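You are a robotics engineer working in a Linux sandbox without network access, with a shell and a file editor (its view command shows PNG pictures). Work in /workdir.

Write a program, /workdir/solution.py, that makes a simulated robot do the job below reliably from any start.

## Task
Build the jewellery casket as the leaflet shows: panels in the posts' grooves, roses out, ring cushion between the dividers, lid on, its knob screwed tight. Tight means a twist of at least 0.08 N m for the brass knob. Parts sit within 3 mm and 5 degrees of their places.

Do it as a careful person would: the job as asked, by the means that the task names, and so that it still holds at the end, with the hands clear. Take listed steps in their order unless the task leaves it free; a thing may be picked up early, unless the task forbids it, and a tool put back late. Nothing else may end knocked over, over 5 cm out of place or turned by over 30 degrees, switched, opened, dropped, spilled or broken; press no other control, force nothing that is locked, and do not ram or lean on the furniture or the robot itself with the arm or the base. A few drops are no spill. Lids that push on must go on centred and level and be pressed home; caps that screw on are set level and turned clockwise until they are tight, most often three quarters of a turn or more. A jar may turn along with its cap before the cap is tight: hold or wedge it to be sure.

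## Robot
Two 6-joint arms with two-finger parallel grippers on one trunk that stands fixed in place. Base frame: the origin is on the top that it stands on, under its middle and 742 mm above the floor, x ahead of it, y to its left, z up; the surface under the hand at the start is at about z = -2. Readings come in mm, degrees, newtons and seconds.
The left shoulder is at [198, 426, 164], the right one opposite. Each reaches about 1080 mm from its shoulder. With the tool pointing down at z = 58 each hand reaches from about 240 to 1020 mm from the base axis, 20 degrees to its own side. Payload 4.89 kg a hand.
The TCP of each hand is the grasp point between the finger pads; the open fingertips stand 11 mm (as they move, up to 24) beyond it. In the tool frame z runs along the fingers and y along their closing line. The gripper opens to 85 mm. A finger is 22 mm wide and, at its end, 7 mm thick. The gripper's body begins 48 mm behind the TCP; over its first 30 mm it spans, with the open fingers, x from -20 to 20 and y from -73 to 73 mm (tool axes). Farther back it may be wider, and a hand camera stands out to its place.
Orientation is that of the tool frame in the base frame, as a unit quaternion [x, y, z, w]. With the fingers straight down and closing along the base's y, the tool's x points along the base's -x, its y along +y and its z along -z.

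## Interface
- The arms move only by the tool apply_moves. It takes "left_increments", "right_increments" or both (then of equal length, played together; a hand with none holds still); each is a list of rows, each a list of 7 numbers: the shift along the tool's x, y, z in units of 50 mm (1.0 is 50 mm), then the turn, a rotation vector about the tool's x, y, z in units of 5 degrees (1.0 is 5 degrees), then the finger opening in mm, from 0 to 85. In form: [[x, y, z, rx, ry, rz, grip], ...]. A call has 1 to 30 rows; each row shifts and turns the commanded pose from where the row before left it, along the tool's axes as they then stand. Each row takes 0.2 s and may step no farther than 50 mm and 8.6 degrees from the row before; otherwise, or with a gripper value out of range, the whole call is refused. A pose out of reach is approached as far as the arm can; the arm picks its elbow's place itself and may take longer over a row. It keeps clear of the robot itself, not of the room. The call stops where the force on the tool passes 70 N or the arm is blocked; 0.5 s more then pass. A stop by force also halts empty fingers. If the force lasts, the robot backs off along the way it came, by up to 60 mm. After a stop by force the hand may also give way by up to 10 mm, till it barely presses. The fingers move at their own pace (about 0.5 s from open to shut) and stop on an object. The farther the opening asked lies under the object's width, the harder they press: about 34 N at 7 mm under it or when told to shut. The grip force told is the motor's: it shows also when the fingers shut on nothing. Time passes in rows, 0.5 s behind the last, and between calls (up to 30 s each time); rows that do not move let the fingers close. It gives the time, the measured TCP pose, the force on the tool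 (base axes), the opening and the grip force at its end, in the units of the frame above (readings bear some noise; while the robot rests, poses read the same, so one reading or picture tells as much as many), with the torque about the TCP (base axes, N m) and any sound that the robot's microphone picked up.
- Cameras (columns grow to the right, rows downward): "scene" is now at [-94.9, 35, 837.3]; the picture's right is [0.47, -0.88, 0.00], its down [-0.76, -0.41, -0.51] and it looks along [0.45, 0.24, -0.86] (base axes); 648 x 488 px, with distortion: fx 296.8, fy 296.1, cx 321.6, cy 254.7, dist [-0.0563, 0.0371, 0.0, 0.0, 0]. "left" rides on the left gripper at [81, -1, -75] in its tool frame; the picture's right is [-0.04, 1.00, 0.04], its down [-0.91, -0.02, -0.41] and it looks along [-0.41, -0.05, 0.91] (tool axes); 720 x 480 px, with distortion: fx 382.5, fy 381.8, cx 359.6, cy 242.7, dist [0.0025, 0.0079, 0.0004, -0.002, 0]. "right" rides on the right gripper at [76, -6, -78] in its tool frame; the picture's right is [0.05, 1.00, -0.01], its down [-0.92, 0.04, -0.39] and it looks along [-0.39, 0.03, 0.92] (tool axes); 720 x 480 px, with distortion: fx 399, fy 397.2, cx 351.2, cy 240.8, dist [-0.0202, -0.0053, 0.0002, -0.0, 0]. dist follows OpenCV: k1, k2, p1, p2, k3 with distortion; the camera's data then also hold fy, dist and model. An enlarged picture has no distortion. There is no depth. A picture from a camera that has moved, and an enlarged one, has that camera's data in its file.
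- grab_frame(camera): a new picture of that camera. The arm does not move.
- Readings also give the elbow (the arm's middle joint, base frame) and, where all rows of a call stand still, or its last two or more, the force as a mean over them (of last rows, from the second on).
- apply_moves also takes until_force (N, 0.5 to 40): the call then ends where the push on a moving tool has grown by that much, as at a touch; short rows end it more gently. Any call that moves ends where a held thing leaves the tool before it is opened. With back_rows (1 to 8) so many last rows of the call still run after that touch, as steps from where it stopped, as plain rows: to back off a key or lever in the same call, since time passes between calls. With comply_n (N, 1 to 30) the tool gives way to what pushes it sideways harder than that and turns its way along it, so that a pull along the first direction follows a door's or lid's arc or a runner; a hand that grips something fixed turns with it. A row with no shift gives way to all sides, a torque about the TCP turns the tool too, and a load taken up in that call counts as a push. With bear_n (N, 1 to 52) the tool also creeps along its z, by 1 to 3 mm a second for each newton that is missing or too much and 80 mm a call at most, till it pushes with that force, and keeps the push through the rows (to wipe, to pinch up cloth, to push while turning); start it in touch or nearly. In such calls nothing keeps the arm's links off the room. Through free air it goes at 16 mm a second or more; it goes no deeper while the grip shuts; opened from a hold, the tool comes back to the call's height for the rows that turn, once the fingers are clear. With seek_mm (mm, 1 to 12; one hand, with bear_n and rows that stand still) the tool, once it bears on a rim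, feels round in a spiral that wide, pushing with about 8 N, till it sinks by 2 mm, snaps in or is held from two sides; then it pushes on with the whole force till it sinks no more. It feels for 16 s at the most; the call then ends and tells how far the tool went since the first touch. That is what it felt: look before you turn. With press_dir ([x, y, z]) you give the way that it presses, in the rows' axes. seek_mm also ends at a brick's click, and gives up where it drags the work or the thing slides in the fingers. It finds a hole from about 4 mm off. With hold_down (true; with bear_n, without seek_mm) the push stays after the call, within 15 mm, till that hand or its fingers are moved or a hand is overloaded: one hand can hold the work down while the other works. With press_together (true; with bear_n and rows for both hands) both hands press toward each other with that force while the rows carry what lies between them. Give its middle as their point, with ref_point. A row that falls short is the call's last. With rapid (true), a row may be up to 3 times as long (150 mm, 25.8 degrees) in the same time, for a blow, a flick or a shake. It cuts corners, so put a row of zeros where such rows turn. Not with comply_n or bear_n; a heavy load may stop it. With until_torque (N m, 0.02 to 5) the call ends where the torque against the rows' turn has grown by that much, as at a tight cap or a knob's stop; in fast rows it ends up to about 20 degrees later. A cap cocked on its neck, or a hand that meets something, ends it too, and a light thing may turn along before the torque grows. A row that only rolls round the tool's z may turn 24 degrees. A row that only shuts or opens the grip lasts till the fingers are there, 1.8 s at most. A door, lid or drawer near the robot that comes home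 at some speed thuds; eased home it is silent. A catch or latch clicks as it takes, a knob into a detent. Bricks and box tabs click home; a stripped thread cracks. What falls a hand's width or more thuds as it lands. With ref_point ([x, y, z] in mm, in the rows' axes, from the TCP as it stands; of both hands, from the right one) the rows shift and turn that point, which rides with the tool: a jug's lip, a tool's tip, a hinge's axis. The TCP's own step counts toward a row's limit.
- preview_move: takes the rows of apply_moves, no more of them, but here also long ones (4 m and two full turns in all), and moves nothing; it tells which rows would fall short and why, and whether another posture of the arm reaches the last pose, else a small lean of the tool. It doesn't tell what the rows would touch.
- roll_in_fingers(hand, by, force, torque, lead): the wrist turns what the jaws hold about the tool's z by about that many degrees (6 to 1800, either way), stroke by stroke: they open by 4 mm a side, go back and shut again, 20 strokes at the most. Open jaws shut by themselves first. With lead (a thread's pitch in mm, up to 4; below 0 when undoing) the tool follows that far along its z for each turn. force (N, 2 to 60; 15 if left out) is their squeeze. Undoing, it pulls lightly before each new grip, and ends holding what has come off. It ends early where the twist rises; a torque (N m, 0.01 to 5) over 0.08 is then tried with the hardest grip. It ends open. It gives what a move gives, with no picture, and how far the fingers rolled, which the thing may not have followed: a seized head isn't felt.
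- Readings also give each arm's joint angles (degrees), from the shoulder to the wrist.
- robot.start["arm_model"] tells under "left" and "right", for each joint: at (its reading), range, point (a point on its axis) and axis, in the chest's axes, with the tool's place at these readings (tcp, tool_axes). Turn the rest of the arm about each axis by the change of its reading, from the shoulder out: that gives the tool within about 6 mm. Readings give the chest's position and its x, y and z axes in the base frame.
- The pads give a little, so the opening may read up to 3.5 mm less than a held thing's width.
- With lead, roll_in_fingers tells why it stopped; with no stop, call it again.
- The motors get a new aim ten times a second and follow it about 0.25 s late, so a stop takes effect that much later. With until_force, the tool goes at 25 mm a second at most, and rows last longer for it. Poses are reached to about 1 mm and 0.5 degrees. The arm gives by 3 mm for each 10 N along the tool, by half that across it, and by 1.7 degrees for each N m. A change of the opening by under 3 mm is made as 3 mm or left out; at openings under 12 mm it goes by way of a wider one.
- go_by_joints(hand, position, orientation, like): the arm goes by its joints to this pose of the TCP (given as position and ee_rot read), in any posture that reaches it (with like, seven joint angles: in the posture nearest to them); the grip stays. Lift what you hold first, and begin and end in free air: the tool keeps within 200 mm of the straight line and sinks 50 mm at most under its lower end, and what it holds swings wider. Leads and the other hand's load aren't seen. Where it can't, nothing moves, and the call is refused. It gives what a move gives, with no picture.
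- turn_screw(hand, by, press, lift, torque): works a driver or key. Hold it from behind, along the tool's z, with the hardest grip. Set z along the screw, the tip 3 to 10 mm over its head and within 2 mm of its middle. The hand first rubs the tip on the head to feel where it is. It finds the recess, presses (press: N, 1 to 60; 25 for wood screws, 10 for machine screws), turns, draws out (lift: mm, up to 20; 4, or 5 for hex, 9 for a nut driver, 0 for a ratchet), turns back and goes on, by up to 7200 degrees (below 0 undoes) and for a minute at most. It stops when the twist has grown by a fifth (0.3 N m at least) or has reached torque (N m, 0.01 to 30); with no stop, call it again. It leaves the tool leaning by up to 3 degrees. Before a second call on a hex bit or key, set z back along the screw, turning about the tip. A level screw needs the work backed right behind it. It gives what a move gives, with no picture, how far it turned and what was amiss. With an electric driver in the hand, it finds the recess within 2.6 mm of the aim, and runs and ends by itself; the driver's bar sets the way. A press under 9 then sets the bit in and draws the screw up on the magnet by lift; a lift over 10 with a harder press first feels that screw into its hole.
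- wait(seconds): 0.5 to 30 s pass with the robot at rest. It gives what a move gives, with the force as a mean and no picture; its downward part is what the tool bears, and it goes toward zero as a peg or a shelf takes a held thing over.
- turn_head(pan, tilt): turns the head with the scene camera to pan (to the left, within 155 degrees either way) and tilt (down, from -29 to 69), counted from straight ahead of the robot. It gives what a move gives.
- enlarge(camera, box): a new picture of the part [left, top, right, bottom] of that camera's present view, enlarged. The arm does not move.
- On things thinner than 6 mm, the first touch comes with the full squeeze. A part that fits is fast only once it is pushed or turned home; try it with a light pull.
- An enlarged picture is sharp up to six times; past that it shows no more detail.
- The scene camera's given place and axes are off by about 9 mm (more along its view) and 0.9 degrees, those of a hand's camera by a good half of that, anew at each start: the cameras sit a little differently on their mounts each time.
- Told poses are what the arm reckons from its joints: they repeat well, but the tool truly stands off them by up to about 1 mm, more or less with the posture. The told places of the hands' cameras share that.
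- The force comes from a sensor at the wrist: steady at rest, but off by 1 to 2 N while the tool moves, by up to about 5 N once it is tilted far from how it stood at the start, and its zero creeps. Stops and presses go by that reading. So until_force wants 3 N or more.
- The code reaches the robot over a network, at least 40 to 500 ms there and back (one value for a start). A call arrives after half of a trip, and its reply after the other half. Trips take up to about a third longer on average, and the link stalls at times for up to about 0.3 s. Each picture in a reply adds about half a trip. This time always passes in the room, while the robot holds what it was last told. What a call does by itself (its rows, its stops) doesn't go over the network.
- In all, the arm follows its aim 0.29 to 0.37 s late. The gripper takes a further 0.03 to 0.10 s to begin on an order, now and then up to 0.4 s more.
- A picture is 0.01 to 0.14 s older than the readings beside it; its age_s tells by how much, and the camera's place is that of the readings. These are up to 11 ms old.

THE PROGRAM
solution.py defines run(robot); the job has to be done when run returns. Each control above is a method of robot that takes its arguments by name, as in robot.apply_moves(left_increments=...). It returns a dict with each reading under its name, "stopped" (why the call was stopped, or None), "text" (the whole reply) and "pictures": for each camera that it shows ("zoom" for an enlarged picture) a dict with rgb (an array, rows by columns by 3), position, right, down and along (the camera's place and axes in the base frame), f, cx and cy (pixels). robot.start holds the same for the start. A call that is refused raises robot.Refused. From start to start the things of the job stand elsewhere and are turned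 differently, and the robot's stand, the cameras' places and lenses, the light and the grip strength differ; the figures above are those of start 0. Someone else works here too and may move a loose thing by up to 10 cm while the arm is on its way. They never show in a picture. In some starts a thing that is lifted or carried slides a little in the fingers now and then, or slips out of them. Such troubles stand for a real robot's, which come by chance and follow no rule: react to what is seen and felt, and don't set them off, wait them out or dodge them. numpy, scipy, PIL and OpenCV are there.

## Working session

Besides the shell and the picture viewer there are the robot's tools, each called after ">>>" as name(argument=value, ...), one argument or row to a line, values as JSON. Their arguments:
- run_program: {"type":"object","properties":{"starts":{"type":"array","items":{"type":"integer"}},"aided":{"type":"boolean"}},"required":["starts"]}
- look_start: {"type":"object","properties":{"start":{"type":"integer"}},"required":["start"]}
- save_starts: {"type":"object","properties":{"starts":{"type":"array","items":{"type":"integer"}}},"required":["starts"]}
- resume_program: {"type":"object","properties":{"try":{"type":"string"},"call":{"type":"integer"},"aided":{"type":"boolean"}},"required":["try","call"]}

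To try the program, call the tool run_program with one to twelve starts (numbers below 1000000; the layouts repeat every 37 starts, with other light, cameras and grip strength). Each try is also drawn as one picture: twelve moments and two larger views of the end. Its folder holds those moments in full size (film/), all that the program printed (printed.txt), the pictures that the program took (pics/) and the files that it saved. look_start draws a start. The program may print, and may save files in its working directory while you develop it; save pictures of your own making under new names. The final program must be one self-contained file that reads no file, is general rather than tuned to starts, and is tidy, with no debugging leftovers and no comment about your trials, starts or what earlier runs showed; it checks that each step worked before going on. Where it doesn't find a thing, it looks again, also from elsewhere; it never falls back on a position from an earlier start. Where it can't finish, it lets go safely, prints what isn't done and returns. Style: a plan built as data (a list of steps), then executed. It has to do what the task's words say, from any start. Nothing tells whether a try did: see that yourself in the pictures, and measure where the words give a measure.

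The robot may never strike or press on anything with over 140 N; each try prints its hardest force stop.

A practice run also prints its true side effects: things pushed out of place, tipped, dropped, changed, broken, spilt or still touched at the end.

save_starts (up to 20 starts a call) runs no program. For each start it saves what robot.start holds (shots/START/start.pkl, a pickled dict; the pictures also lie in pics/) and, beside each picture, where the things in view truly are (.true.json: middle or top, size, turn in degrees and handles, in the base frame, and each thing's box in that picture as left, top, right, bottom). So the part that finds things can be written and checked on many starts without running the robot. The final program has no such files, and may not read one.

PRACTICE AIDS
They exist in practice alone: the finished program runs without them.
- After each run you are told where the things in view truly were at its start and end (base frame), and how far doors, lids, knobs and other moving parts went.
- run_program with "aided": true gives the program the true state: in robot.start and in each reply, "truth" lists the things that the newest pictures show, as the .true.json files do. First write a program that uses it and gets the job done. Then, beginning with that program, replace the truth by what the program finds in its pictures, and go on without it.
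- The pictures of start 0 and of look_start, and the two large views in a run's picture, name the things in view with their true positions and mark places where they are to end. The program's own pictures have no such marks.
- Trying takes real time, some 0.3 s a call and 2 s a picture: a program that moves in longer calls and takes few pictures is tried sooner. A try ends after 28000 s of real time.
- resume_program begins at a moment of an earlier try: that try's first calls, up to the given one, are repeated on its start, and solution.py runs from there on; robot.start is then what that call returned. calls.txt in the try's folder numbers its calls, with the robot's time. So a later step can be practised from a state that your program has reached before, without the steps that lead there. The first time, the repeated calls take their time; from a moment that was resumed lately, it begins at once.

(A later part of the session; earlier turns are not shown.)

```bash
cd /workdir && cat src/70_builder.py; cat dev/hooks.py tools/build.py tools/ed.py tools/lg.sh
```

```text
# ---------------------------------------------------------------------------- the work

CALIBRATION_VIEWS = (    # yaw, pitch and roll of the tool, distance, and the aim point on the lid
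    (0, 0, 0, 290, 0, 0), (0, 12, 0, 300, -115, 0), (0, 12, 0, 300, 90, -50), (0, 0, 0, 190, 0, 0),
    (0, 24, 0, 230, 0, 0), (0, -15, 0, 240, 0, 0), (0, 10, 22, 235, 0, 0), (0, 10, -22, 235, 0, 0),
    (-60, 0, 0, 225, 0, 0), (-120, 0, 0, 250, 0, 0), (60, 0, 0, 225, 0, 0), (120, 0, 0, 250, 0, 0))
SURVEY_VIEWS = (    # places over the board from which the camera looks straight down
    [(220, y) for y in (60, -40, -130)] + [(80, y) for y in (-130, -40, 60)]
    + [(-80, y) for y in (60, -40, -150)] + [(-225, y) for y in range(-160, 91, 50)])
SEARCH = [(0.0, 0.0)] + [tuple(turn(Z, yaw)[:2, 0] * radius) for radius, count in ((1.8, 8), (3.6, 12))
                         for yaw in range(0, 360, 360 // count)]


class Builder:
    """Does the plan's steps with the left arm."""

    def __init__(self, robot):
        self.robot = robot
        self.arm = Arm(robot, "left")
        self.bench = None
        self.held = None    # the part in the fingers
        self.hold = None    # its pose in the tool's frame

    # -- moving about

    def travel(self, goal):
        """Goes up, across and down to the goal, as low as is safe."""
        arm, bench = self.arm, self.bench
        points = hand_points(round(max(arm.opening, arm.asked)))
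        if self.held:
            points = np.vstack([points, self.held.at(self.hold).hull().skin(8)])
        obstacles = [part.hull() for part in bench.parts(self.held)] + bench.fittings + bench.surroundings if bench else []
        step, twist = (20.0, 4.0) if self.held else (40.0, 8.0)
        for height in max(arm.aim[2, 3], goal[2, 3]) + np.arange(0, 200, 15):
            start, end = (raised(pose, height - pose[2, 3]) for pose in (arm.aim, goal))
            if all(clearance(carry(pose, points), obstacles) > 9 for pose in [start] + arm.arc(start, end, 14.0, 7.0)):
                path = line(arm.aim, start, step) + arm.arc(start, end, step, twist) + line(end, goal, step)
                if arm.can_follow(path):
                    return arm.fly(path)
        raise Trouble("the hand finds no free way")

    def look_at(self, point, yaw, distance, pitch=0.0, roll=0.0):
        """A picture of the point from about this side and distance."""
        arm = self.arm
        tool = pointing_down((0, 0, 0), yaw) @ turn(Y, pitch) @ turn(X, roll)
        outward = unit(np.cross(Z, point - arm.shoulder))
        obstacles = self.bench.boxes() + self.bench.surroundings if self.bench else []
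        for farther, lean, swing in itertools.product((0, 50, 100), (0, 10, 20), (0, 25, -25)):
            leaning = turn(outward, lean) @ turn(Z, swing) @ tool
            pose = shift(*point - carry(leaning @ arm.lens.mount, Z * (distance + farther))) @ leaning
            if arm.reaches(pose) and clearance(carry(pose, hand_points(round(arm.asked))), obstacles) > 12:
                self.travel(pose)
                return arm.look()
        raise Trouble("the camera cannot be brought there")

    def with_zoom(self, view, part):
        return [view, self.arm.zoom(view, part.hull().grown(3.0).corners())]

    # -- getting to know the bench

    def park_right_arm(self):
        arm = Arm(self.robot, "right")
        above = raised(arm.pose, 420 - arm.pose[2, 3])
        rest = arm.neutral(arm.shoulder + (400, 0, 256), -Z)
        arm.fly(line(arm.aim, above, 40.0) + arm.arc(above, rest, 40.0, 8.0))

    def find_board(self):
        """Looks down from high above the spot that the head faces, then from round about it."""
        arm, head = self.arm, self.robot.start["pictures"]["scene"]
        gaze = np.array(head["position"]) - np.multiply(head["along"], head["position"][2] / head["along"][2])
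        self.bench, arm.asked = None, 0.0
        for x, y, yaw in ((30, 30, 135), (30, 30, 180), (0, -80, 100), (130, 130, 135), (150, -100, 160)):
            view = self.look_at(gaze + (x, y, 0), yaw, 560, pitch=24)
            chart = Chart(shift(*view.eye[:2], BOARD_THICKNESS / 2), (900, 900), 3.0)
            plinth = Part("plinth", shape_of("plinth", 0.97), find_plinth(chart, [view], 0.97))
            if plinth.pose is None:
                continue
            chart = Chart(plinth.pose, (820, 420), 3.0)
            lid = find_lid(chart, [view], 0.97, known=plinth.boxes())
            if lid is not None:
                if carry(inverse(plinth.pose), lid[:3, 3])[0] < 0:
                    plinth.pose = plinth.pose @ turn(Z, 180)
                self.bench = Bench(plinth, plinth.pose)
                self.bench.loose = [self.bench.part("lid", lid)]
                log("board", P(plinth.pose), P(lid))  #DEV
                return
        raise Trouble("the plinth and the lid are not to be seen")

    def calibrate_camera(self):
        """Finds the camera's true place on the hand, and the kit's size, from the lid's inlay."""
        bench, (lid,) = self.bench, self.bench.loose
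        front, sightings = heading(-bench.board[:3, 1]), []
        for yaw, pitch, roll, distance, x, y in CALIBRATION_VIEWS:
            view = self.look_at(lid.top + bench.board[:3, :2] @ (x, y), front + yaw, distance, pitch, roll)
            if sighting := sight_inlay(lid, view):
                sightings.append(sighting)
        if len(sightings) < len(CALIBRATION_VIEWS) - 2:
            raise Trouble("the lid's inlay was lost from view")
        correction, pose, scale, errors = calibrate(lid, sightings)
        log("calibration", six_of(correction), P(pose), scale, errors)  #DEV
        if errors.max() > 1.0:
            raise Trouble("the pictures of the lid do not agree")
        self.arm.lens.correction = correction
        foot = raised(bench.board, pose[2, 3] - LID_REST * scale - bench.board[2, 3])
        views = [self.look_at(carry(foot, (0, 0, DECK)), front + yaw, 250, 10) for yaw in (70, 0, -70)]
        plinth = Part("plinth", shape_of("plinth", scale), find_plinth(Chart(foot, (420, 360)), views, scale))
        if plinth.pose is None:
            raise Trouble("the plinth was lost from view")
        fit = fit_edges(plinth, views, (), (4, 4, 6, 0.02, 0.02, 3), (3.0, 1.5, 0.8, 0.4))
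        log("plinth", P(fit.pose), fit.score, fit.worst, fit.pose[2, 3] - foot[2, 3])  #DEV
        if fit.worst < 0.4:
            raise Trouble("the plinth cannot be measured")
        self.bench = Bench(plinth.at(fit.pose), fit.pose)

    def survey(self):
        """Looks the whole board over for the parts that are not in place yet."""
        bench, self.arm.asked = self.bench, 0.0
        front = heading(-bench.board[:3, 1])
        views = [self.look_at(carry(bench.board, (x, y, 0)), front, 280, 24) for x, y in SURVEY_VIEWS]
        chart = Chart(bench.middle @ shift(y=-15), 2 * bench.half + (70, 50))
        bench.loose = []
        if bench.free_seats("lid") and (pose := find_lid(Chart(raised(bench.middle, LID_REST), (760, 400), 2.0), views, bench.scale, known=bench.plinth.boxes())) is not None:
            fit = fit_edges(bench.part("lid", pose), views, (), ANY_WAY, (4.0, 2.0, 1.0, 0.5))
            log("lid", P(fit.pose), fit.score)  #DEV
            if fit.score > 0.42:
                bench.loose.append(bench.part("lid", fit.pose))
        for kind in ("cushion", "post", "long panel", "short panel", "divider", "knob"):
            if count := len(bench.free_seats(kind)):
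                known = [box for part in bench.parts() for box in part.boxes()]
                bench.loose += find_standing(chart, views, bench.part(kind), count, known)
        for part in bench.loose:
            if part.kind in PANELS and rose_side(part, views, bench.boxes(part)) < 0:
                part.pose = part.pose @ turn(Z, 180)
        log("survey", [part.kind for part in bench.loose])  #DEV

    def measure(self, part, views, slack, windows=(1.5, 0.8, 0.4), least=0.35):
        fit = fit_edges(part, views, self.bench.boxes(part), slack, windows)
        log("measure", part.kind, "%.2f %.2f" % (fit.score, fit.worst), six_of(inverse(part.pose) @ fit.pose), P(fit.pose))  #DEV
        if fit.worst < least:
            raise Trouble(f"the {part.kind} is not where it was thought to be")
        part.pose = fit.pose

    # -- handling

    def pick(self, move):
        arm, part, grasp = self.arm, move.part, move.grasp
        arm.asked = 60.0
        tool = part.pose @ grasp.pose
        yaw = heading(tool[:3, 0]) + (90 if arm.roll(tool) > 0 else -90)
        views = self.with_zoom(self.look_at(part.middle, yaw, 200), part)[1:]
        self.travel(raised(tool, 60))
        views += self.with_zoom(arm.look(), part)[1:]
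        self.measure(part, views, UPRIGHT if part.tilt < 1.5 and part.kind != "lid" else ANY_WAY, (2.5, 1.2, 0.6, 0.3))
        tool = part.pose @ grasp.pose
        arm.asked = grasp.opening
        arm.glide(raised(tool, 36), 10.0)
        arm.settle(raised(tool, 28), lambda pose: length((pose - tool)[:2, 3]) / 0.7)
        if arm.feel_down(28, 4.0, 2.5) and arm.pose[2, 3] > tool[2, 3] + 1.5:
            raise Trouble(f"the fingers met something above the {part.kind}")
        arm.grip(grasp.width - 9)
        log("gripped", arm.opening, arm.force, six_of(inverse(tool) @ arm.pose))  #DEV
        if not grasp.width - 3.0 < arm.opening < grasp.width + 1.5:
            raise Trouble(f"the fingers did not close on the {part.kind}")
        self.held, self.hold = part, inverse(arm.pose) @ part.pose
        self.check_hold()
        arm.rise(16, 4.0)
        log("lifted", arm.opening, arm.force)  #DEV

    def check_hold(self):
        """Measures how the part lies in the fingers; gives the hand camera's picture."""
        arm, part = self.arm, self.held
        view = arm.look()
        part.pose = view.tool @ self.hold
        closing = self.hold[1, :3] ** 2
        slack = np.r_[0.3 + 0.7 * closing, 0.6 - 0.3 * closing]
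        views = self.with_zoom(view, part)
        self.measure(part, views[1:], slack, (1.0, 0.5, 0.3), 0.2)
        self.hold = inverse(view.tool) @ part.pose
        log("hold", six_of(self.hold @ inverse(ROUND(self.hold))), "loose", six_of(inverse(part.pose) @ fit_edges(part, views[1:], (), ANY_WAY).pose))  #DEV
        return view

    def seat_pose(self, move):
        """Where the part is to go, by the plinth and the posts as they were last seen."""
        bench = self.bench
        goal = min(bench.plinth.pose @ move.seat.poses, key=lambda pose: apart(pose, move.goal)[1])
        if move.part.kind in PANELS:
            posts = sorted(bench.placed("post"), key=lambda post: length(post.top - goal[:3, 3]))[:2]
            grooves = [min(carry(inverse(goal) @ post.pose, (7 * X, 7 * Y) + post.size[2] * Z), key=length) for post in posts]
            a, b = sorted(grooves, key=lambda groove: groove[0])
            log("grooves", a, b)  #DEV
            return goal @ shift(*(a + b)[:2] / 2) @ turn(Z, heading(b - a))
        if move.part.kind == "knob":
            lid, = bench.placed("lid")
            return frame(lid.top, Z, goal[:3, 0])
        return goal

    def insert(self, move):
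        arm, bench, part = self.arm, self.bench, move.part
        entry = HANDLING[part.kind].entry * bench.scale
        above = {"divider": 60, "cushion": 55}.get(part.kind, entry + 25)
        self.travel(raised(self.seat_pose(move) @ inverse(self.hold), above))
        view = self.check_hold()
        if part.kind in ("post", "divider") + PANELS:
            before = bench.plinth.pose
            self.measure(bench.plinth, [view, arm.zoom(view, carry(move.goal, 28 * CUBE * (1, 1, 0) + 12 * Z))], (1, 1, 0.15, 0.02, 0.02, 0.3), (0.8, 0.4), 0.25)
            for other in bench.placed():
                other.pose = bench.plinth.pose @ inverse(before) @ other.pose
        goal = self.seat_pose(move)
        corners, play = CUBE * part.size * (0.5, 0.5, 0), HANDLING[part.kind].play
        miss = lambda pose: np.abs((carry(inverse(home @ self.hold) @ pose @ self.hold, corners) - corners)[:, :2] / play).max()
        home = goal @ inverse(self.hold)
        if part.kind in ("divider", "cushion"):
            arm.settle(raised(home, above - 7), miss)
            arm.feel_down(above - 7 - entry - 8, 3.5, 1.5)
        for x, y in np.multiply(SEARCH, play):
            home = goal @ shift(x, y) @ inverse(self.hold)
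            arm.settle(raised(home, entry + 2.5), miss)
            arm.feel_down(6.0, 3.5, 1.0)
            left = arm.pose[2, 3] - home[2, 3]
            log("peck", x, y, "sunk %.2f" % (entry - left))  #DEV
            if entry - left > 2.0 or part.kind == "knob":
                break
        else:
            raise Trouble(f"the {part.kind} does not find its seat")
        if left > 6:
            arm.feel_down(left - 3, 6.0, 2.0)
        for force in (4.0, 10.0, 20.0):
            arm.feel_down(arm.pose[2, 3] - home[2, 3] + 2 + force / 2, force)
            left = arm.pose[2, 3] - home[2, 3]
            log("home? left %.2f" % left, arm.opening)  #DEV
            if left < {"cushion": 13, "knob": 6}.get(part.kind, 0.6):
                break
        part.pose = goal

    def set_down(self, move):
        arm = self.arm
        self.travel(raised(move.goal @ inverse(self.hold), 25))
        self.check_hold()
        arm.glide(raised(move.goal @ inverse(self.hold), 5), 8.0)
        arm.feel_down(12, 3.0)
        move.part.pose = move.goal

    def let_go(self):
        arm = self.arm
        arm.grip(max(arm.opening + 9, 13))
        log("opened", arm.opening, arm.force)  #DEV
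        self.held = None
        arm.rise(45, 8.0)

    def inspect(self, move):
        """Measures the part where it has been left, against the plinth."""
        bench, part = self.bench, move.part
        self.arm.asked = WIDE_OPEN
        front = heading(-bench.board[:3, 1])
        views = [view for yaw in (45, -45) for view in self.with_zoom(self.look_at(part.middle, front + yaw, 215, 10), part)]
        if part.kind not in ("lid", "knob"):
            before = bench.plinth.pose
            self.measure(bench.plinth, views, (1, 1, 0.15, 0.02, 0.02, 0.3), (0.8, 0.4), 0.2)
            for other in bench.placed():
                other.pose = bench.plinth.pose @ inverse(before) @ other.pose
        self.measure(part, views[1::2], ANY_WAY, (2.5, 1.2, 0.6, 0.3), 0.2)
        goal = min(bench.plinth.pose @ move.seat.poses, key=lambda pose: apart(pose, part.pose)[1])
        log("INSPECT", part.kind, six_of(inverse(goal) @ part.pose))  #DEV
        move.seat.part = part
        bench.loose.remove(part)

    def install(self, kind):
        bench = self.bench
        while True:
            parts = [part for part in bench.loose if part.kind == kind]
            if not parts:
                raise Trouble(f"no {kind} is to be seen")
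            move = bench.plan(self.arm, parts)
            log("MOVE", kind, P(move.part.pose), "pitch", move.grasp.pitch, "cost %.1f" % move.cost, P(move.goal), bool(move.seat))  #DEV
            self.pick(move)
            if move.seat:
                break
            self.set_down(move)
            self.let_go()
        self.insert(move)
        if kind == "knob":
            self.screw()
        self.let_go()
        self.inspect(move)

    def screw(self):
        arm = self.arm
        for _ in range(3):
            reply = self.robot.roll_in_fingers(hand="left", by=900, torque=0.12, lead=1.0)
            arm.read(reply)
            arm.aim = arm.pose
            log("ROLL", reply["text"])  #DEV
            if reply["stopped"]:
                break

    def recover(self):
        self.let_go()
        self.survey()


PLAN = (
    [("park the right arm", Builder.park_right_arm),
     ("find the work board", Builder.find_board),
     ("calibrate the hand camera", Builder.calibrate_camera),
     ("find the parts", Builder.survey)]
    + [("stand a post in the plinth", Builder.install, "post")] * 4
    + [("slide a long panel into the grooves", Builder.install, "long panel")] * 2
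    + [("slide a short panel into the grooves", Builder.install, "short panel")] * 2
    + [("stand a divider in the lining", Builder.install, "divider")] * 2
    + [("lay the ring cushion between the dividers", Builder.install, "cushion"),
       ("put the lid on", Builder.install, "lid"),
       ("screw the knob on", Builder.install, "knob")])


def run(robot):
    robot = Recorder(robot)  #DEV
    builder = Builder(robot)
    for number, (name, action, *arguments) in enumerate(PLAN):
        if checkpoint(builder, number, name): continue  #DEV
        for attempt in range(2):
            try:
                if attempt:
                    builder.recover()
                action(builder, *arguments)
                break
            except (Trouble, robot.Refused) as trouble:
                log("TROUBLE", trouble)  #DEV
                print(f"{name}: {trouble}")
        else:
            return
# ---- dev hooks
import pickle as _pk, base64 as _b64, zlib as _zl, traceback as _tb, sys as _sys
np.set_printoptions(suppress=True, precision=2, linewidth=200)
_D = dict(n=0, t=0.0, f=None, rec=None, fits=None, quiet=False)
def log(*a):
    if _D['f'] is None: _D['f'] = open('log.txt', 'w')
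    print('[%d %.0f]' % (_D['n'], _D['t']), *[round(float(x), 3) if isinstance(x, float) else x for x in a], file=_D['f'], flush=True)
def P(T): return '(%.1f %.1f %.1f yaw %.1f tilt %.1f)' % (*T[:3, 3], heading(T[:3, 0]), angle_between(T[:3, 2], Z))
def ROUND(T):
    R = np.eye(4); R[:3, :3] = np.round(T[:3, :3]); return R if abs(np.linalg.det(R) - 1) < .01 else np.eye(4)
def _dump(name, x):
    if _D.get(name) is None: _D[name] = open(name + '.pkl', 'wb')
    _pk.dump(x, _D[name]); _D[name].flush()
def _slim(r):
    r = dict(r); r['pictures'] = {c: {k: v for k, v in p.items() if k != 'rgb'} for c, p in r.get('pictures', {}).items()}; return r
class Recorder:
    def __init__(s, robot):
        s._r = robot; s.start = robot.start; s.Refused = robot.Refused; _dump('rec', (0, 'start', {}, _slim(robot.start)))
    def __getattr__(s, name):
        def call(**kw):
            _D['n'] += 1
            try: r = getattr(s._r, name)(**kw)
            except s.Refused as e:
                _dump('rec', (_D['n'], name, kw, str(e))); raise
            _D['t'] = r.get('time', _D['t'])
            for c, p in r.get('pictures', {}).items(): p['id'] = (_D['n'], c)
            _dump('rec', (_D['n'], name, kw, _slim(r)))
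            if r.get('stopped') and 'as was asked' not in r['stopped']: log('STOPPED', r['stopped'])
            for l in r.get('text', '').splitlines():
                if any(w in l.lower() for w in ('sound', 'heard', 'micro')): log('SOUND', l)
            return r
        return call
_vi = View.__init__
def _view_init(s, picture, lens, opening): _vi(s, picture, lens, opening); s.id = picture.get('id')
View.__init__ = _view_init
_fe = fit_edges
def fit_edges(part, views, others, slack, *a, **k):
    f = _fe(part, views, others, slack, *a, **k)
    fr = _sys._getframe(1); tag = fr.f_back.f_code.co_name + '.' + fr.f_code.co_name
    if len(views) < 8:
        _dump('fits', dict(n=_D['n'], tag=tag, kind=part.kind, scale=part.shape.scale, pose=part.pose, views=[(v.id, v.opening) for v in views], mount=views[0].lens.mount, corr=views[0].lens.correction,
                       others=np.array([np.r_[b.pose.ravel(), b.half] for b in others], np.float32), slack=slack, a=a, k=k, out=f.pose, score=f.score, worst=f.worst))
    return f
_RESUME = None
def checkpoint(b, number, name):
    if _RESUME:
        st = _pk.loads(_zl.decompress(_b64.b64decode(_RESUME)))
        if number < st['number']: return True
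        if number == st['number']:
            b.arm.lens.mount, b.arm.lens.correction, b.arm.aim, b.arm.asked = st['arm']
            b.bench = Bench(Part('plinth', shape_of('plinth', st['scale']), st['plinth']), st['board'])
            b.bench.loose = [b.bench.part(k, p) for k, p in st['loose']]
            for seat, p in zip(b.bench.seats, st['seats']): seat.part = None if p is None else b.bench.part(seat.kind, p)
    log('==== STEP', number, name)
    if b.bench:
        B = b.bench
        _dump('state', dict(number=number, n=_D['n'], arm=(b.arm.lens.mount, b.arm.lens.correction, b.arm.aim, b.arm.asked), scale=B.scale, plinth=B.plinth.pose, board=B.board,
              loose=[(p.kind, p.pose) for p in B.loose], seats=[s.part and s.part.pose for s in B.seats]))
    return number >= _STOP
_STOP = 99
"""build.py [final] [stop=N] [resume=RUN:STEP] [extra=file]"""
import sys,glob,re,pickle,base64,zlib
opt=dict(a.split('=') if '=' in a else (a,1) for a in sys.argv[1:])
src='\n\n'.join(open(f).read() for f in sorted(glob.glob('/workdir/src/[0-9]*.py')))
if 'final' in opt: src=''.join(l for l in src.splitlines(True) if not l.rstrip().endswith('#DEV'))
else:
    src+='\n\n'+open('/workdir/dev/hooks.py').read()
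    if 'stop' in opt: src+='_STOP = %s\n'%opt['stop']
    if 'resume' in opt:
        run,step=opt['resume'].split(':');f=open(f'/workdir/runs/{run}/state.pkl','rb')
        while (st:=pickle.load(f))['number']!=int(step): pass
        src+='_RESUME = %r\n'%base64.b64encode(zlib.compress(pickle.dumps(st)));print('resume at call',st['n'])
    if 'extra' in opt: src+=open(opt['extra']).read()
compile(src,'solution.py','exec');open('/workdir/solution.py','w').write(src);print(len(src.splitlines()),'lines')
def sub(path,*pairs):
    p='/workdir/'+path;s=open(p).read()
    for a,b in zip(pairs[::2],pairs[1::2]):
        assert s.count(a)>=1,(path,a);s=s.replace(a,b)
    open(p,'w').write(s)
def block(path,start,end,new):
    """replace from the line containing start up to (not incl.) end"""
    p='/workdir/'+path;s=open(p).read();i=s.index(start);j=s.index(end,i+1) if end else len(s)
    open(p,'w').write(s[:i]+new+s[j:])
#!/bin/bash
# lg.sh RUN [from-pattern] [n]
grep -v "grooves \[np\|inlay\|standing\|rose \[" /workdir/runs/$1/log.txt | cut -c1-${W:-160} | sed -n "/${2:-STEP 0}/,\$p" | head -${3:-60}
```

```bash
cd /workdir && cat dev/common.py dev/show.py dev/dims.py dev/t_plan.py; ls runs; ls runs/* | head -50
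```

```text
import sys,glob,pickle,types,json,time
sys.path.insert(0,'/workdir/dev')
import numpy as np,cv2
np.set_printoptions(suppress=True,precision=2,linewidth=170)
S=types.ModuleType('sol');sys.modules['sol']=S
for f in sorted(glob.glob('/workdir/src/[0-9]*.py')): exec(compile(open(f).read(),f,'exec'),S.__dict__)
def draw(view,parts,others=(),crop=None,zoom=1,fing=False,gamma=.8):
    im=(255*(view.rgb[:,:,::-1]/255.)**gamma).astype(np.uint8)
    o=np.zeros(2)
    if crop is not None:
        px=view.project(np.vstack([p.hull().corners() for p in parts]));c=(px.min(0)+px.max(0))/2;h=max((px.max(0)-px.min(0)).max()/2*1.25,20)
        zoom=crop/(2*h);o=c-h;im=cv2.warpAffine(im,np.array([[zoom,0,-o[0]*zoom],[0,zoom,-o[1]*zoom]]),(crop,crop),flags=cv2.INTER_CUBIC)
    else: im=cv2.warpAffine(im,np.array([[zoom,0,0],[0,zoom,0.]]),(int(720*zoom),int(480*zoom)),flags=cv2.INTER_CUBIC)
    for p in parts:
        oth=list(others)+[b for q in parts if q is not p for b in q.boxes()]
        pts=S.outline(p,view,oth)[0]
        for q in (view.project(pts)-o)*zoom: cv2.circle(im,tuple(np.round(q*16).astype(int).tolist()),8,(0,255,0),-1,cv2.LINE_AA,4)
    if fing:
        for b in view.fingers(): cv2.polylines(im,[cv2.convexHull(np.round((view.project(b.corners())-o)*zoom).astype(np.int32))],True,(0,255,255),1)
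    return im
def tile(ims,n,out='/workdir/view/a.png'):
    h=max(i.shape[0] for i in ims);w=max(i.shape[1] for i in ims)
    ims=[np.pad(i if i.ndim==3 else np.dstack([i]*3),((0,h-i.shape[0]),(0,w-i.shape[1]),(0,0))) for i in ims]
    while len(ims)%n: ims.append(ims[0]*0)
    im=np.vstack([np.hstack(ims[i:i+n]) for i in range(0,len(ims),n)]);z=min(1,1700/im.shape[1]);cv2.imwrite(out,cv2.resize(im,None,fx=z,fy=z,interpolation=cv2.INTER_AREA))
NAMES={'corner post':'post','long rose panel':'long panel','short rose panel':'short panel','divider':'divider','ring cushion':'cushion','casket lid':'lid','brass knob':'knob','casket plinth':'plinth'}
def loadall(path):
    out=[];f=open(path,'rb')
    while True:
        try: out.append(pickle.load(f))
        except EOFError: return out
class Run:
    def __init__(s,name):
        s.dir='/workdir/runs/'+name;s.rec={r[0]:r for r in loadall(s.dir+'/rec.pkl')}
        s.files=dict(zip([n for n,r in s.rec.items() if r[1] in('grab_frame','enlarge') and isinstance(r[3],dict)][::-1],sorted(glob.glob(s.dir+'/pics/*.png'),key=lambda f:-int(f.split('/')[-1].split('_')[0]))))
        try: s.fits=loadall(s.dir+'/fits.pkl')
        except FileNotFoundError: s.fits=[]
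    def picture(s,n,cam):
        p=dict(s.rec[n][3]['pictures'][cam]);p['rgb']=cv2.imread(s.files[n])[:,:,::-1].copy();return p
    def case(s,f):
        lens=S.Lens(f['mount'],f['corr'])
        return (S.Part(f['kind'],S.shape_of(f['kind'],f['scale']),f['pose']),[S.View(s.picture(*i),lens,o) for i,o in f['views']],[S.Box(b[:16].reshape(4,4).astype(float),b[16:].astype(float)) for b in f['others']])
S.log=print;S.P=lambda T:'(%.1f %.1f %.1f yaw %.1f tilt %.1f)' % (*T[:3, 3], S.heading(T[:3, 0]), S.angle_between(T[:3, 2], S.Z))
"""show.py RUN n[,n..] [kind]: overlays of the fits made at these calls"""
from common import *
R=Run(sys.argv[1]);ns=[int(x) for x in sys.argv[2].split(',')];ims=[]
for f in R.fits:
    if f['n'] in ns and (len(sys.argv)<4 or sys.argv[3] in f['kind']):
        part,views,others=R.case(f);ims+=[draw(v,[part.at(f['out'])],others) for v in views];print(f['n'],f['tag'],f['kind'],round(f['score'],2))
tile(ims[:9],min(3,len(ims)) if len(ims)!=4 else 2)
"""joint least squares of a kind's dimensions over logged zoom fits"""
from common import *
def get(p): return S.SIZE[p[1]][p[2]] if p[0]=='SIZE' else (S.__dict__[p[0]] if len(p)==1 else S.__dict__[p[0]][p[1]])
def put(p,v):
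    rep=lambda t,i:tuple(v if j==i else x for j,x in enumerate(t))
    if p[0]=='SIZE': S.SIZE[p[1]]=rep(S.SIZE[p[1]],p[2])
    else: S.__dict__[p[0]]=v if len(p)==1 else rep(S.__dict__[p[0]],p[1])
sz=lambda k,*i:[('SIZE',k,j) for j in i]
PAR={'post':sz('post',0)+[('GROOVE',),('GROOVE_DEPTH',),('TENON_LENGTH',),('TENON',)]+sz('post',2),
 'plinth':[('SOCKET',),('SOCKET_AT',0),('SOCKET_AT',1),('PAD_EDGES',0),('PAD_EDGES',1),('PAD_EDGES',2),('PAD_HALF_WIDTH',)]+sz('plinth',2),
 'lid':sz('lid',0,1)+[('LID_PLUG',),('INLAY',0),('INLAY',1)],'knob':sz('knob',0)+[('KNOB_CAP',),('KNOB_BAND',0),('KNOB_BAND',1),('KNOB_FOOT',)]}
runs=[Run(n) for n in sys.argv[2:]]
for kind in sys.argv[1].split(','):
    ps=PAR.get(kind,sz(kind,0,1,2));tot=[0,0]
    for R in runs:
        N=np.eye(len(ps))*1.;b=np.zeros(len(ps));cnt=0
        for f in R.fits:
            if f['kind']!=kind or len(f['views'])<2 or f['score']<.5 or f['tag'].startswith('insert') or f['n']>430 and '007' in R.dir: continue
            part,views,others=R.case(f);part.pose=S.trued(f['out']);E=part.shape.edges;D=[]
            for p in ps:
                v=get(p);put(p,v+1e-4);D.append((S.shape_of(kind,f['scale']).edges[:,:3]-E[:,:3])/1e-4);put(p,v)
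            rows=[];y=[];w=[]
            for v in views:
                L=S.Profiles(part,v,others,1.2)
                if not L.count: continue
                o,s=L.peaks(np.zeros(L.count),.5);loc=S.carry(S.inverse(part.pose),L.points);ac=L.across@part.pose[:3,:3]
                idx=S.length(loc[:,None]-E[None,:,:3]).argmin(1)
                rows.append(np.c_[ac,np.radians(np.cross(loc,ac)),np.array([S.dot(d[idx],ac) for d in D]).T]);y.append(o)
                w.append(np.clip(s/.4,0,1)**2/np.hypot(.1,.4*L.pixel)**2/(1+(o/.8)**2)**2/4*((np.abs(loc[:,0])<90)&(np.abs(loc[:,1])<62)|(kind!='plinth')))
            A=np.vstack(rows);y=np.concatenate(y);w=np.concatenate(w);H=A.T@(A*w[:,None]);g=A.T@(y*w);K=np.linalg.inv(H[:6,:6]+np.eye(6)*.1)
            N+=H[6:,6:]-H[6:,:6]@K@H[:6,6:];b+=g[6:]-H[6:,:6]@K@g[:6];cnt+=1
        if cnt: print(' ',kind,R.dir[-11:],'k %.3f'%f['scale'],cnt,np.array([get(p) for p in ps])+np.linalg.solve(N,b))
        tot=[tot[0]+N,tot[1]+b]
    print(kind,'was',[get(p) for p in ps],'->',np.array([get(p) for p in ps])+np.linalg.solve(*tot))
from common import *
S.log=lambda *a:0
class R: pass
def truth(n):
    T={}
    for f in glob.glob(f'/workdir/shots/{n}/pics/*.true.json'):
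        for t in json.load(open(f))['things']: T[(t['name'],tuple(t.get('centre',[0])))]=t
    return list(T.values())
for n in list(range(37))+[38]:
    T=truth(n)
    if not any('plinth' in t['name'] for t in T): continue
    r=R();r.start=pickle.load(open(f'/workdir/shots/{n}/start.pkl','rb'));arm=S.Arm(r,'left')
    k=[t for t in T if 'plinth' in t['name']][0]['size'][0]/199
    parts=[S.Part(NAMES[t['name']],S.shape_of(NAMES[t['name']],k),S.shift(*t['centre'][:2],t['foot_top_z'][0])@S.turn(S.Z,t['yaw']+180*('panel' in t['name']))) for t in T if t['name'] in NAMES and t['tilt']<5]
    pl=[p for p in parts if p.kind=='plinth'][0];b=S.Bench(pl,pl.pose);b.loose=[p for p in parts if p is not pl]
    out=[];t0=time.time()
    for kind in S.HANDLING:
        while (ps:=[p for p in b.loose if p.kind==kind]):
            try: m=b.plan(arm,ps)
            except S.Trouble as e: out.append(kind[:2]+':NONE');b.loose.remove(ps[0]);continue
            out.append('%s:%.1f%s%s'%(kind[:2],m.cost,'p%d'%m.grasp.pitch if m.grasp.pitch else '','' if m.seat else 'ASIDE'))
            m.part.pose=m.goal
            if m.seat: m.seat.part=m.part;b.loose.remove(m.part)
    print(n,round(arm.roll(arm.pose)),r.start['left_joint angles'][6],' '.join(out),'%.0fs'%(time.time()-t0),flush=True)
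003_start0
004_start0
005_start0
005_start26
005_start7
006_start0
007_start0
007_start13
007_start9
008_start13
008_start9
009_start0
009_start13
009_start14
009_start9
runs/003_start0:
calls.txt
film
film.png
pics
printed.txt
solution.py

runs/004_start0:
calls.txt
film
film.png
log.pkl
pics
printed.txt
solution.py

runs/005_start0:
calls.txt
film
film.png
log.pkl
pics
printed.txt
solution.py
truth.pkl

runs/005_start26:
calls.txt
film
film.png
log.pkl
pics
printed.txt
solution.py
truth.pkl

runs/005_start7:
calls.txt
film
film.png
log.pkl
pics
printed.txt
solution.py
truth.pkl

runs/006_start0:
calls.txt
film
```

View /workdir/start0/pics/000_scene.png

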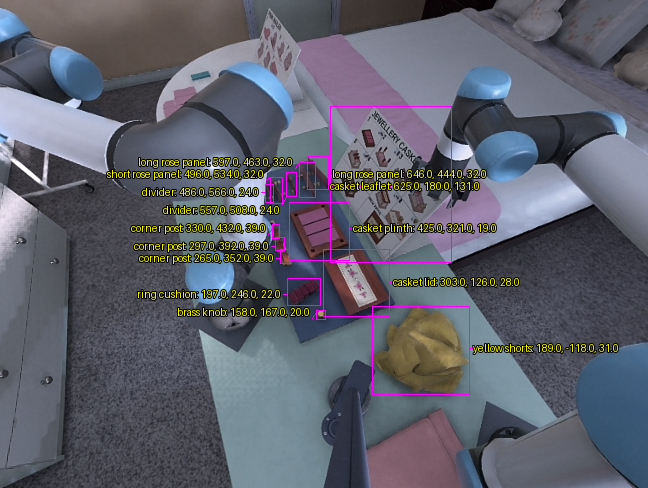

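```bash
cd /workdir && W=170 tools/lg.sh 009_start13 "STEP 0" 150
```

```text
[0 0] ==== STEP 0 park the right arm
[1 5] ==== STEP 1 find the work board
[4 11] plinth match 0.929
[4 11] lid match 0.792
[4 11] board (447.9 270.4 4.5 yaw -134.0 tilt 0.0) (300.7 113.7 4.5 yaw -137.0 tilt 0.0)
[4 11] ==== STEP 2 calibrate the hand camera
[40 60] calibration [-1.46 -1.7  13.74  0.41 -0.19  0.47] (297.5 119.7 10.9 yaw -136.2 tilt 0.1) 0.949 [0.12 0.12 0.2  0.11 0.14 0.23 0.14 0.17 0.15 0.1  0.25 0.2 ]
[49 73] plinth match 0.945
[49 73] plinth (441.9 269.1 2.1 yaw -135.3 tilt 0.0) 0.865 0.842 0.562
[49 73] ==== STEP 3 find the parts
[94 119] lid match 0.811
[94 119] lid (297.7 119.7 10.8 yaw -136.3 tilt 0.1) 0.924
[94 119] survey ['lid', 'cushion', 'post', 'post', 'post', 'post', 'long panel', 'long panel', 'short panel', 'short panel', 'divider', 'divider', 'knob']
[94 119] ==== STEP 4 stand a post in the plinth
[94 119] MOVE post (408.1 448.5 2.1 yaw 60.7 tilt 0.6) pitch 0 cost 1.5 (422.7 181.1 7.8 yaw 44.7 tilt 0.0) True
[102 139] measure post 0.89 0.86 [ 0.38  0.25  0.01  0.08 -0.68 -0.51] (408.1 449.0 2.1 yaw 60.2 tilt 0.1)
[104 143] settle 1 0.06 [-0.03 -0.03 -0.15 -0.05 -0.    0.26]
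[105 146] feel 28.0 of 28.0 False 4.0 [-0.1  0.1  0.1] [-0.01 -0.01  0.  ] [0.39 0.4 ]
[106 148] gripped 17.3 [ 0.1 -0.3  0.3] [ 0.46  0.03 -0.15 -0.05 -0.    0.26]
[108 148] measure post 0.91 0.91 [ 0.18 -0.23 -0.2   0.15 -0.33  0.24] (408.5 448.8 1.8 yaw 60.4 tilt 0.4)
[108 148] hold [-0.28  0.15 60.24  0.19  0.33 -0.5 ] loose [-0.22 -0.02 -0.53  0.   -0.38  0.08]
[109 151] lifted 17.3 [ 0.3 -0.2 -0.6]
[113 156] measure post 0.91 0.91 [-0.04  0.07 -0.11  0.05 -0.1  -0.04] (422.6 181.1 43.6 yaw 44.9 tilt 0.4)
[113 156] hold [-0.33  0.08 60.35  0.24  0.42 -0.46] loose [-0.47 -0.05 -1.05 -0.01 -0.57 -0.25]
[114 156] measure plinth 0.81 0.80 [ 0.01 -0.45 -0.4   0.    0.01  0.  ] (441.6 269.5 1.7 yaw -135.3 tilt 0.0)
[118 164] settle 4 0.75 [-0.11  0.38 -0.11  0.16  0.01  0.05]
[119 166] feel 6.6 of 6.0 False 3.5 [-0.3 -0.6  0.1] [ 0.09 -0.05  0.  ] [ 0.24 -0.27]
[119 166] peck 0.0 0.0 sunk 4.09
[120 168] feel 4.2 of 4.6 False 6.0 [ 0.1 -0.3  0.3] [0.06 0.01 0.  ] [ 0.1 -0.2]
[121 170] feel 3.5 of 7.4 True 4.0 [ 0.  -0.2  0.4] [ 0.03 -0.03  0.  ] [-0.1  0.1]
[121 170] home? left -0.11 17.3
[122 172] opened 26.4 [-0.4 -0.6  0.4]
[131 185] measure plinth 0.82 0.54 [-0.26  0.38  0.21 -0.01  0.    0.07] (442.0 269.4 1.9 yaw -135.3 tilt 0.0)
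[131 185] measure post 0.80 0.75 [ 0.14 -0.54  0.84 -0.57 -0.17  0.24] (422.9 181.1 8.2 yaw 44.9 tilt 0.6)
[131 185] INSPECT post [-0.18 -0.06  0.63 -0.57 -0.17  0.17]
[131 185] ==== STEP 5 stand a post in the plinth
[131 185] MOVE post (363.3 383.9 2.9 yaw 44.8 tilt 0.3) pitch 0 cost 1.6 (461.1 357.5 7.6 yaw -135.3 tilt 0.0) True
[139 196] measure post 0.85 0.82 [ 0.18  0.13  0.08  0.08 -0.21 -0.93] (363.4 384.1 3.0 yaw 43.9 tilt 0.2)
[141 200] settle 1 0.45 [ 0.2   0.24 -0.3   0.07 -0.16  0.06]
[142 203] feel 28.0 of 28.0 False 4.0 [-0.1 -0.5  0.2] [ 0.08 -0.02  0.  ] [-0.1  -0.11]
[143 205] gripped 16.7 [ 0.  -0.5  0.7] [-0.02  0.18  0.2   0.   -0.31  0.06]
[145 205] measure post 0.95 0.95 [-0.04 -0.57 -0.19 -0.27 -0.21  0.12] (363.6 383.5 3.1 yaw 44.0 tilt 0.2)
[145 205] hold [ 0.3   0.4  59.89 -0.28  0.52 -0.18] loose [-0.22 -0.11 -0.51 -0.05 -0.34  0.24]
[146 208] lifted 16.7 [-0.6 -0.2 -0.8]
[148 214] STOPPED stopped in row 24 (left hand): the held thing left the tool; the commanded pose is now the measured one
[148 214] TROUBLE the arm stopped: stopped in row 24 (left hand): the held thing left the tool; the commanded pose is now the measured one
[149 215] opened 17.7 [-0.1 -0.3 -0.2]
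[195 262] lid match 0.811
[195 262] lid (297.7 119.7 10.7 yaw -136.3 tilt 0.1) 0.915
[195 262] survey ['lid', 'cushion', 'post', 'post', 'post', 'long panel', 'long panel', 'short panel', 'short panel', 'divider', 'divider', 'knob']
[195 262] MOVE post (405.4 373.6 2.1 yaw 120.8 tilt 0.2) pitch 0 cost 0.8 (530.3 287.6 7.6 yaw 134.7 tilt 0.0) True
[203 280] measure post 0.88 0.84 [ 0.25  0.22 -0.02 -0.14 -0.14 -0.43] (405.1 373.7 2.1 yaw 120.4 tilt 0.1)
[205 285] settle 1 0.21 [-0.01 -0.15  0.35 -0.14  0.11  0.24]
[206 288] feel 27.9 of 28.0 False 4.0 [-0.5 -0.2 -0.1] [ 0.05 -0.07  0.  ] [0.23 0.06]
[207 290] gripped 17.3 [ 0.  -0.5  0.2] [-0.15 -0.11  0.15 -0.1  -0.01 -0.23]
[209 290] measure post 0.93 0.93 [-0.03  0.28 -0.28  0.15  0.15 -0.47] (405.2 373.5 2.1 yaw 119.9 tilt 0.3)
[209 290] hold [ 0.44 -0.02 60.02  0.26  0.15  0.71] loose [-0.04 -0.09 -0.22  0.16  0.04 -0.33]
[210 292] lifted 17.3 [-0.1 -0.8  0. ]
[214 296] measure post 0.92 0.92 [ 0.07  0.02 -0.02  0.03 -0.01 -0.08] (530.3 287.6 45.3 yaw 134.7 tilt 0.4)
[214 296] hold [ 0.46  0.05 60.04  0.25  0.18  0.79] loose [ 0.   -0.03 -0.06  0.04 -0.   -0.03]
[215 296] measure plinth 0.88 0.84 [ 0.13 -0.    0.16 -0.    0.   -0.06] (441.9 269.3 2.0 yaw -135.3 tilt 0.0)
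[216 299] settle 1 0.59 [ 0.01  0.31 -0.24  0.13 -0.1  -0.07]
[217 301] feel 5.5 of 6.0 False 3.5 [-0.8 -1.2 -0.3] [0.01 0.   0.  ] [-0.17 -0.03]
[217 301] peck 0.0 0.0 sunk 2.86
[218 303] feel 6.4 of 5.8 False 6.0 [-0.7  0.  -0.2] [ 0.01 -0.1   0.  ] [0.1 0. ]
[219 305] feel 2.5 of 6.4 True 4.0 [-0.2  0.2  0.4] [-0.03 -0.04  0.  ] [-0.1 -0.1]
[219 305] home? left -0.09 17.3
[220 307] opened 26.4 [-0.2  0.   0. ]
[229 318] measure plinth 0.82 0.63 [-0.01  0.36  0.01  0.    0.01  0.08] (442.2 269.0 2.1 yaw -135.2 tilt 0.0)
[229 318] measure post 0.94 0.94 [-0.09 -0.62 -0.06 -0.15 -0.06  0.52] (530.7 287.8 7.7 yaw 135.2 tilt 0.2)
[229 318] INSPECT post [ 0.16 -0.54 -0.09 -0.14 -0.06  0.44]
[229 318] ==== STEP 6 stand a post in the plinth
[229 318] MOVE post (312.8 364.3 2.1 yaw 45.6 tilt 0.8) pitch 0 cost 1.7 (461.2 357.1 7.8 yaw -135.2 tilt 0.0) True
[237 328] measure post 0.86 0.83 [ 0.56  0.6   0.24  0.7  -0.28 -0.52] (312.8 365.1 2.3 yaw 45.1 tilt 0.2)
[239 332] settle 1 0.75 [ 0.44  0.28 -0.51  0.12  0.02  0.05]
[240 336] feel 27.5 of 28.0 False 4.0 [ 0.  -0.4  0.1] [0.06 0.01 0.  ] [0.27 0.04]
[241 337] gripped 17.3 [-0.1 -0.2  0.3] [ 0.51  0.35 -0.81  0.12  0.02  0.05]
[243 337] measure post 0.92 0.92 [ 0.12 -0.39 -0.22  0.27 -0.38 -0.03] (313.1 364.8 2.0 yaw 45.0 tilt 0.4)
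[243 337] hold [-0.41  0.16 60.92  0.16  0.36 -0.02] loose [-0.2   0.09 -0.5   0.01 -0.4  -0.82]
[244 340] lifted 17.3 [-0.4 -0.2 -0.3]
[249 352] measure post 0.91 0.91 [ 0.12  0.05 -0.25 -0.02  0.01 -0.19] (461.5 357.8 44.3 yaw -135.4 tilt 0.1)
[249 352] hold [-0.28  0.11 61.18  0.13  0.35  0.16] loose [-0.13  0.02 -0.24  0.02 -0.1  -0.17]
[250 352] measure plinth 0.82 0.80 [-0.42 -0.09 -0.18 -0.01  0.   -0.  ] (442.4 269.4 1.9 yaw -135.2 tilt 0.0)
[257 365] settle 7 0.52 [ 0.2   0.02 -0.04 -0.04 -0.07 -0.26]
[258 367] feel 6.8 of 6.0 False 3.5 [-0.3 -1.   0.1] [0.1  0.01 0.02] [-0.02 -0.09]
[258 367] peck 0.0 0.0 sunk 4.26
[259 369] feel 4.2 of 4.4 False 6.0 [-0.4 -0.7  0.1] [ 0.12 -0.05  0.  ] [-0.2  0. ]
[260 371] feel 3.2 of 7.2 True 4.0 [ 0.3 -0.3  0.4] [0.04 0.05 0.  ] [0.2 0. ]
[260 371] home? left 0.02 16.7
[261 373] opened 26.4 [ 0.3 -0.2  0.1]
[270 384] measure plinth 0.80 0.74 [ 0.   -0.25  0.25 -0.    0.   -0.21] (442.2 269.6 2.1 yaw -135.5 tilt 0.0)
[270 384] measure post 0.89 0.86 [-0.63 -0.1   0.26 -0.24  0.02  0.63] (461.8 358.0 7.9 yaw -134.6 tilt 0.3)
[270 384] INSPECT post [-0.45 -0.12  0.01 -0.24  0.02  0.84]
[270 384] ==== STEP 7 stand a post in the plinth
[270 384] MOVE post (238.4 295.2 1.9 yaw -27.9 tilt 0.3) pitch 0 cost 2.1 (353.9 251.6 7.8 yaw -45.5 tilt 0.0) True
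[278 396] measure post 0.89 0.84 [-0.35  0.25  0.14  0.09  0.13 -0.22] (238.2 295.6 2.1 yaw -28.1 tilt 0.2)
[280 400] settle 1 0.58 [-0.21  0.34  0.48 -0.19  0.05  0.15]
[281 404] feel 27.3 of 28.0 False 4.0 [-0.3 -0.5  0.7] [ 0.07 -0.04  0.  ] [ 0.28 -0.17]
[282 405] gripped 16.7 [-0.6  0.   0.9] [ 0.1   0.29 -0.42 -0.19  0.05  0.15]
[284 405] measure post 0.90 0.90 [ 0.4  -0.39 -0.16 -0.02 -0.3   0.11] (238.2 295.5 2.0 yaw -28.0 tilt 0.3)
[284 405] hold [-3.75 -0.09 60.47  0.17  0.25 -0.26] loose [ 0.04  0.12 -0.11  0.04 -0.2  -0.64]
[285 408] lifted 16.7 [-0.2 -0.9 -0.6]
[289 412] measure post 0.89 0.89 [-0.02 -0.5  -0.12 -0.36 -0.04  0.04] (354.5 251.5 44.7 yaw -45.1 tilt 0.0)
[289 412] hold [-3.77  0.41 60.59 -0.19  0.29 -0.3 ] loose [-0.16 -0.16 -0.3  -0.33 -0.19  0.16]
[290 412] measure plinth 0.85 0.85 [-0.11  0.13 -0.31 -0.   -0.01  0.1 ] (442.4 269.6 1.8 yaw -135.4 tilt 0.0)
[293 418] settle 3 0.47 [0.11 0.1  0.05 0.17 0.02 0.14]
[294 420] feel 5.4 of 6.0 False 3.5 [-0.7 -1.5  0.7] [0.11 0.   0.01] [-0.   -0.51]
[294 420] peck 0.0 0.0 sunk 2.95
[295 421] feel 6.2 of 5.7 False 6.0 [-0.1 -1.   0.3] [0.14 0.01 0.  ] [0.1 0. ]
[296 424] feel 2.6 of 6.5 True 4.0 [-0.1 -0.9  0.9] [0.13 0.   0.  ] [0.  0.3]
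[296 424] home? left -0.08 16.7
[297 426] opened 26.4 [-0.1 -1.1  0.6]
[306 439] measure plinth 0.81 0.78 [-0.41  0.15 -0.03  0.    0.   -0.11] (442.8 269.7 1.8 yaw -135.5 tilt 0.0)
[306 439] measure post 0.90 0.89 [ 0.63  0.62  0.18  0.12 -0.21  0.24] (355.0 251.4 7.7 yaw -45.1 tilt 0.2)
[306 439] INSPECT post [ 0.62  0.12  0.22  0.11 -0.21  0.34]
[306 439] ==== STEP 8 slide a long panel into the grooves
[306 439] MOVE long panel (615.7 402.2 3.0 yaw -135.4 tilt 0.1) pitch 0 cost 1.3 (477.3 234.7 19.2 yaw -135.5 tilt 0.0) True
[314 449] measure long panel 0.94 0.92 [-0.09  0.08  0.01  0.14 -0.04  0.03] (615.9 402.2 3.0 yaw -135.3 tilt 0.1)
[316 454] settle 1 0.19 [-0.05 -0.12 -0.35 -0.02 -0.18  0.13]
[317 457] feel 28.2 of 28.0 False 4.0 [-0.3 -0.9  1. ] [ 0.13 -0.04  0.02] [0.24 0.08]
[318 459] gripped 3.6 [-0.1 -0.9  0.5] [-0.19 -0.12  0.05 -0.02 -0.18  0.13]
[320 459] measure long panel 0.96 0.96 [ 0.28  0.23  0.07  0.1  -0.11 -0.09] (615.6 401.9 3.1 yaw -135.4 tilt 0.2)
[320 459] hold [ 0.63 -0.13 51.85  0.12  0.28 -0.04] loose [ 0.33  0.08  2.03 -0.16 -0.23  0.  ]
[321 461] lifted 3.6 [ 0.3 -0.2 -0.4]
[321 461] grooves [-68.96  -0.05  46.97] [68.9  -0.55 47.73]
[325 466] measure long panel 0.98 0.98 [ 0.18  0.13  0.02  0.05 -0.09  0.01] (478.0 235.1 93.2 yaw -135.4 tilt 0.5)
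[325 466] hold [ 0.81 -0.26 51.83  0.17  0.37 -0.05] loose [ 0.3   0.02  0.31 -0.04 -0.34  0.01]
[326 466] measure plinth 0.90 0.88 [ 0.17 -0.24  0.15 -0.    0.    0.17] (442.5 269.8 1.9 yaw -135.3 tilt 0.0)
[326 466] grooves [-68.96  -0.05  46.97] [68.9  -0.55 47.73]
[328 471] settle 2 0.97 [-0.06 -0.27 -0.18 -0.01 -0.05 -0.07]
[329 473] feel 6.4 of 6.0 False 3.5 [-0.7 -0.8  0. ] [ 0.12 -0.1   0.  ] [-0.26  0.21]
[329 473] peck 0.0 0.0 sunk 3.82
[330 478] feel 40.4 of 40.3 False 6.0 [-0.3 -0.3  0.6] [ 0.04 -0.03  0.01] [ 0.5 -0.2]
[331 480] feel 2.2 of 6.9 True 4.0 [-0.1 -0.6  0.7] [0.   0.03 0.02] [0.3 0.3]
[331 480] home? left 0.66 3.6
[332 482] feel 0.1 of 7.7 True 10.0 [0.1 0.  0.7] [-0.01  0.09  0.  ] [0.1 0. ]
[332 482] home? left 0.56 3.6
[333 484] opened 12.7 [-0.1 -0.3 -0.2]
[342 495] measure plinth 0.76 0.72 [ 0.13 -0.03  0.01  0.    0.   -0.04] (442.4 269.7 1.9 yaw -135.3 tilt 0.0)
[342 495] measure long panel 0.92 0.90 [-0.63  0.01 -0.21 -0.28  0.16  0.01] (477.4 235.5 19.1 yaw -135.5 tilt 0.3)
[342 495] INSPECT long panel [-0.81 -0.25 -0.22 -0.28  0.16 -0.16]
[342 495] ==== STEP 9 slide a long panel into the grooves
[342 495] MOVE long panel (657.5 362.8 2.9 yaw -132.5 tilt 0.2) pitch 0 cost 2.0 (407.8 304.7 19.3 yaw 44.7 tilt 0.0) True
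[350 505] measure long panel 0.94 0.92 [-0.34  0.25 -0.19  0.28  0.07 -0.06] (657.9 362.9 2.7 yaw -132.6 tilt 0.1)
[353 511] settle 2 0.59 [ 0.38  0.16  0.16 -0.08 -0.    0.15]
[354 514] feel 27.9 of 28.0 False 4.0 [ 0.1 -0.3  0.2] [0.05 0.01 0.  ] [-0.32 -0.01]
[355 516] gripped 3.6 [-0.2 -0.2  0.3] [ 0.44  0.37 -0.14 -0.08 -0.    0.15]
[357 516] measure long panel 0.94 0.94 [ 0.02 -0.32  0.07  0.06 -0.02 -0.09] (658.0 363.1 2.9 yaw -132.6 tilt 0.2)
[357 516] hold [-0.42 -0.13 52.05  0.14  0.03 -0.06] loose [ 1.17  0.07  1.59 -0.12 -0.41  0.01]
[358 518] lifted 3.6 [-0.2  0.1 -0.1]
```

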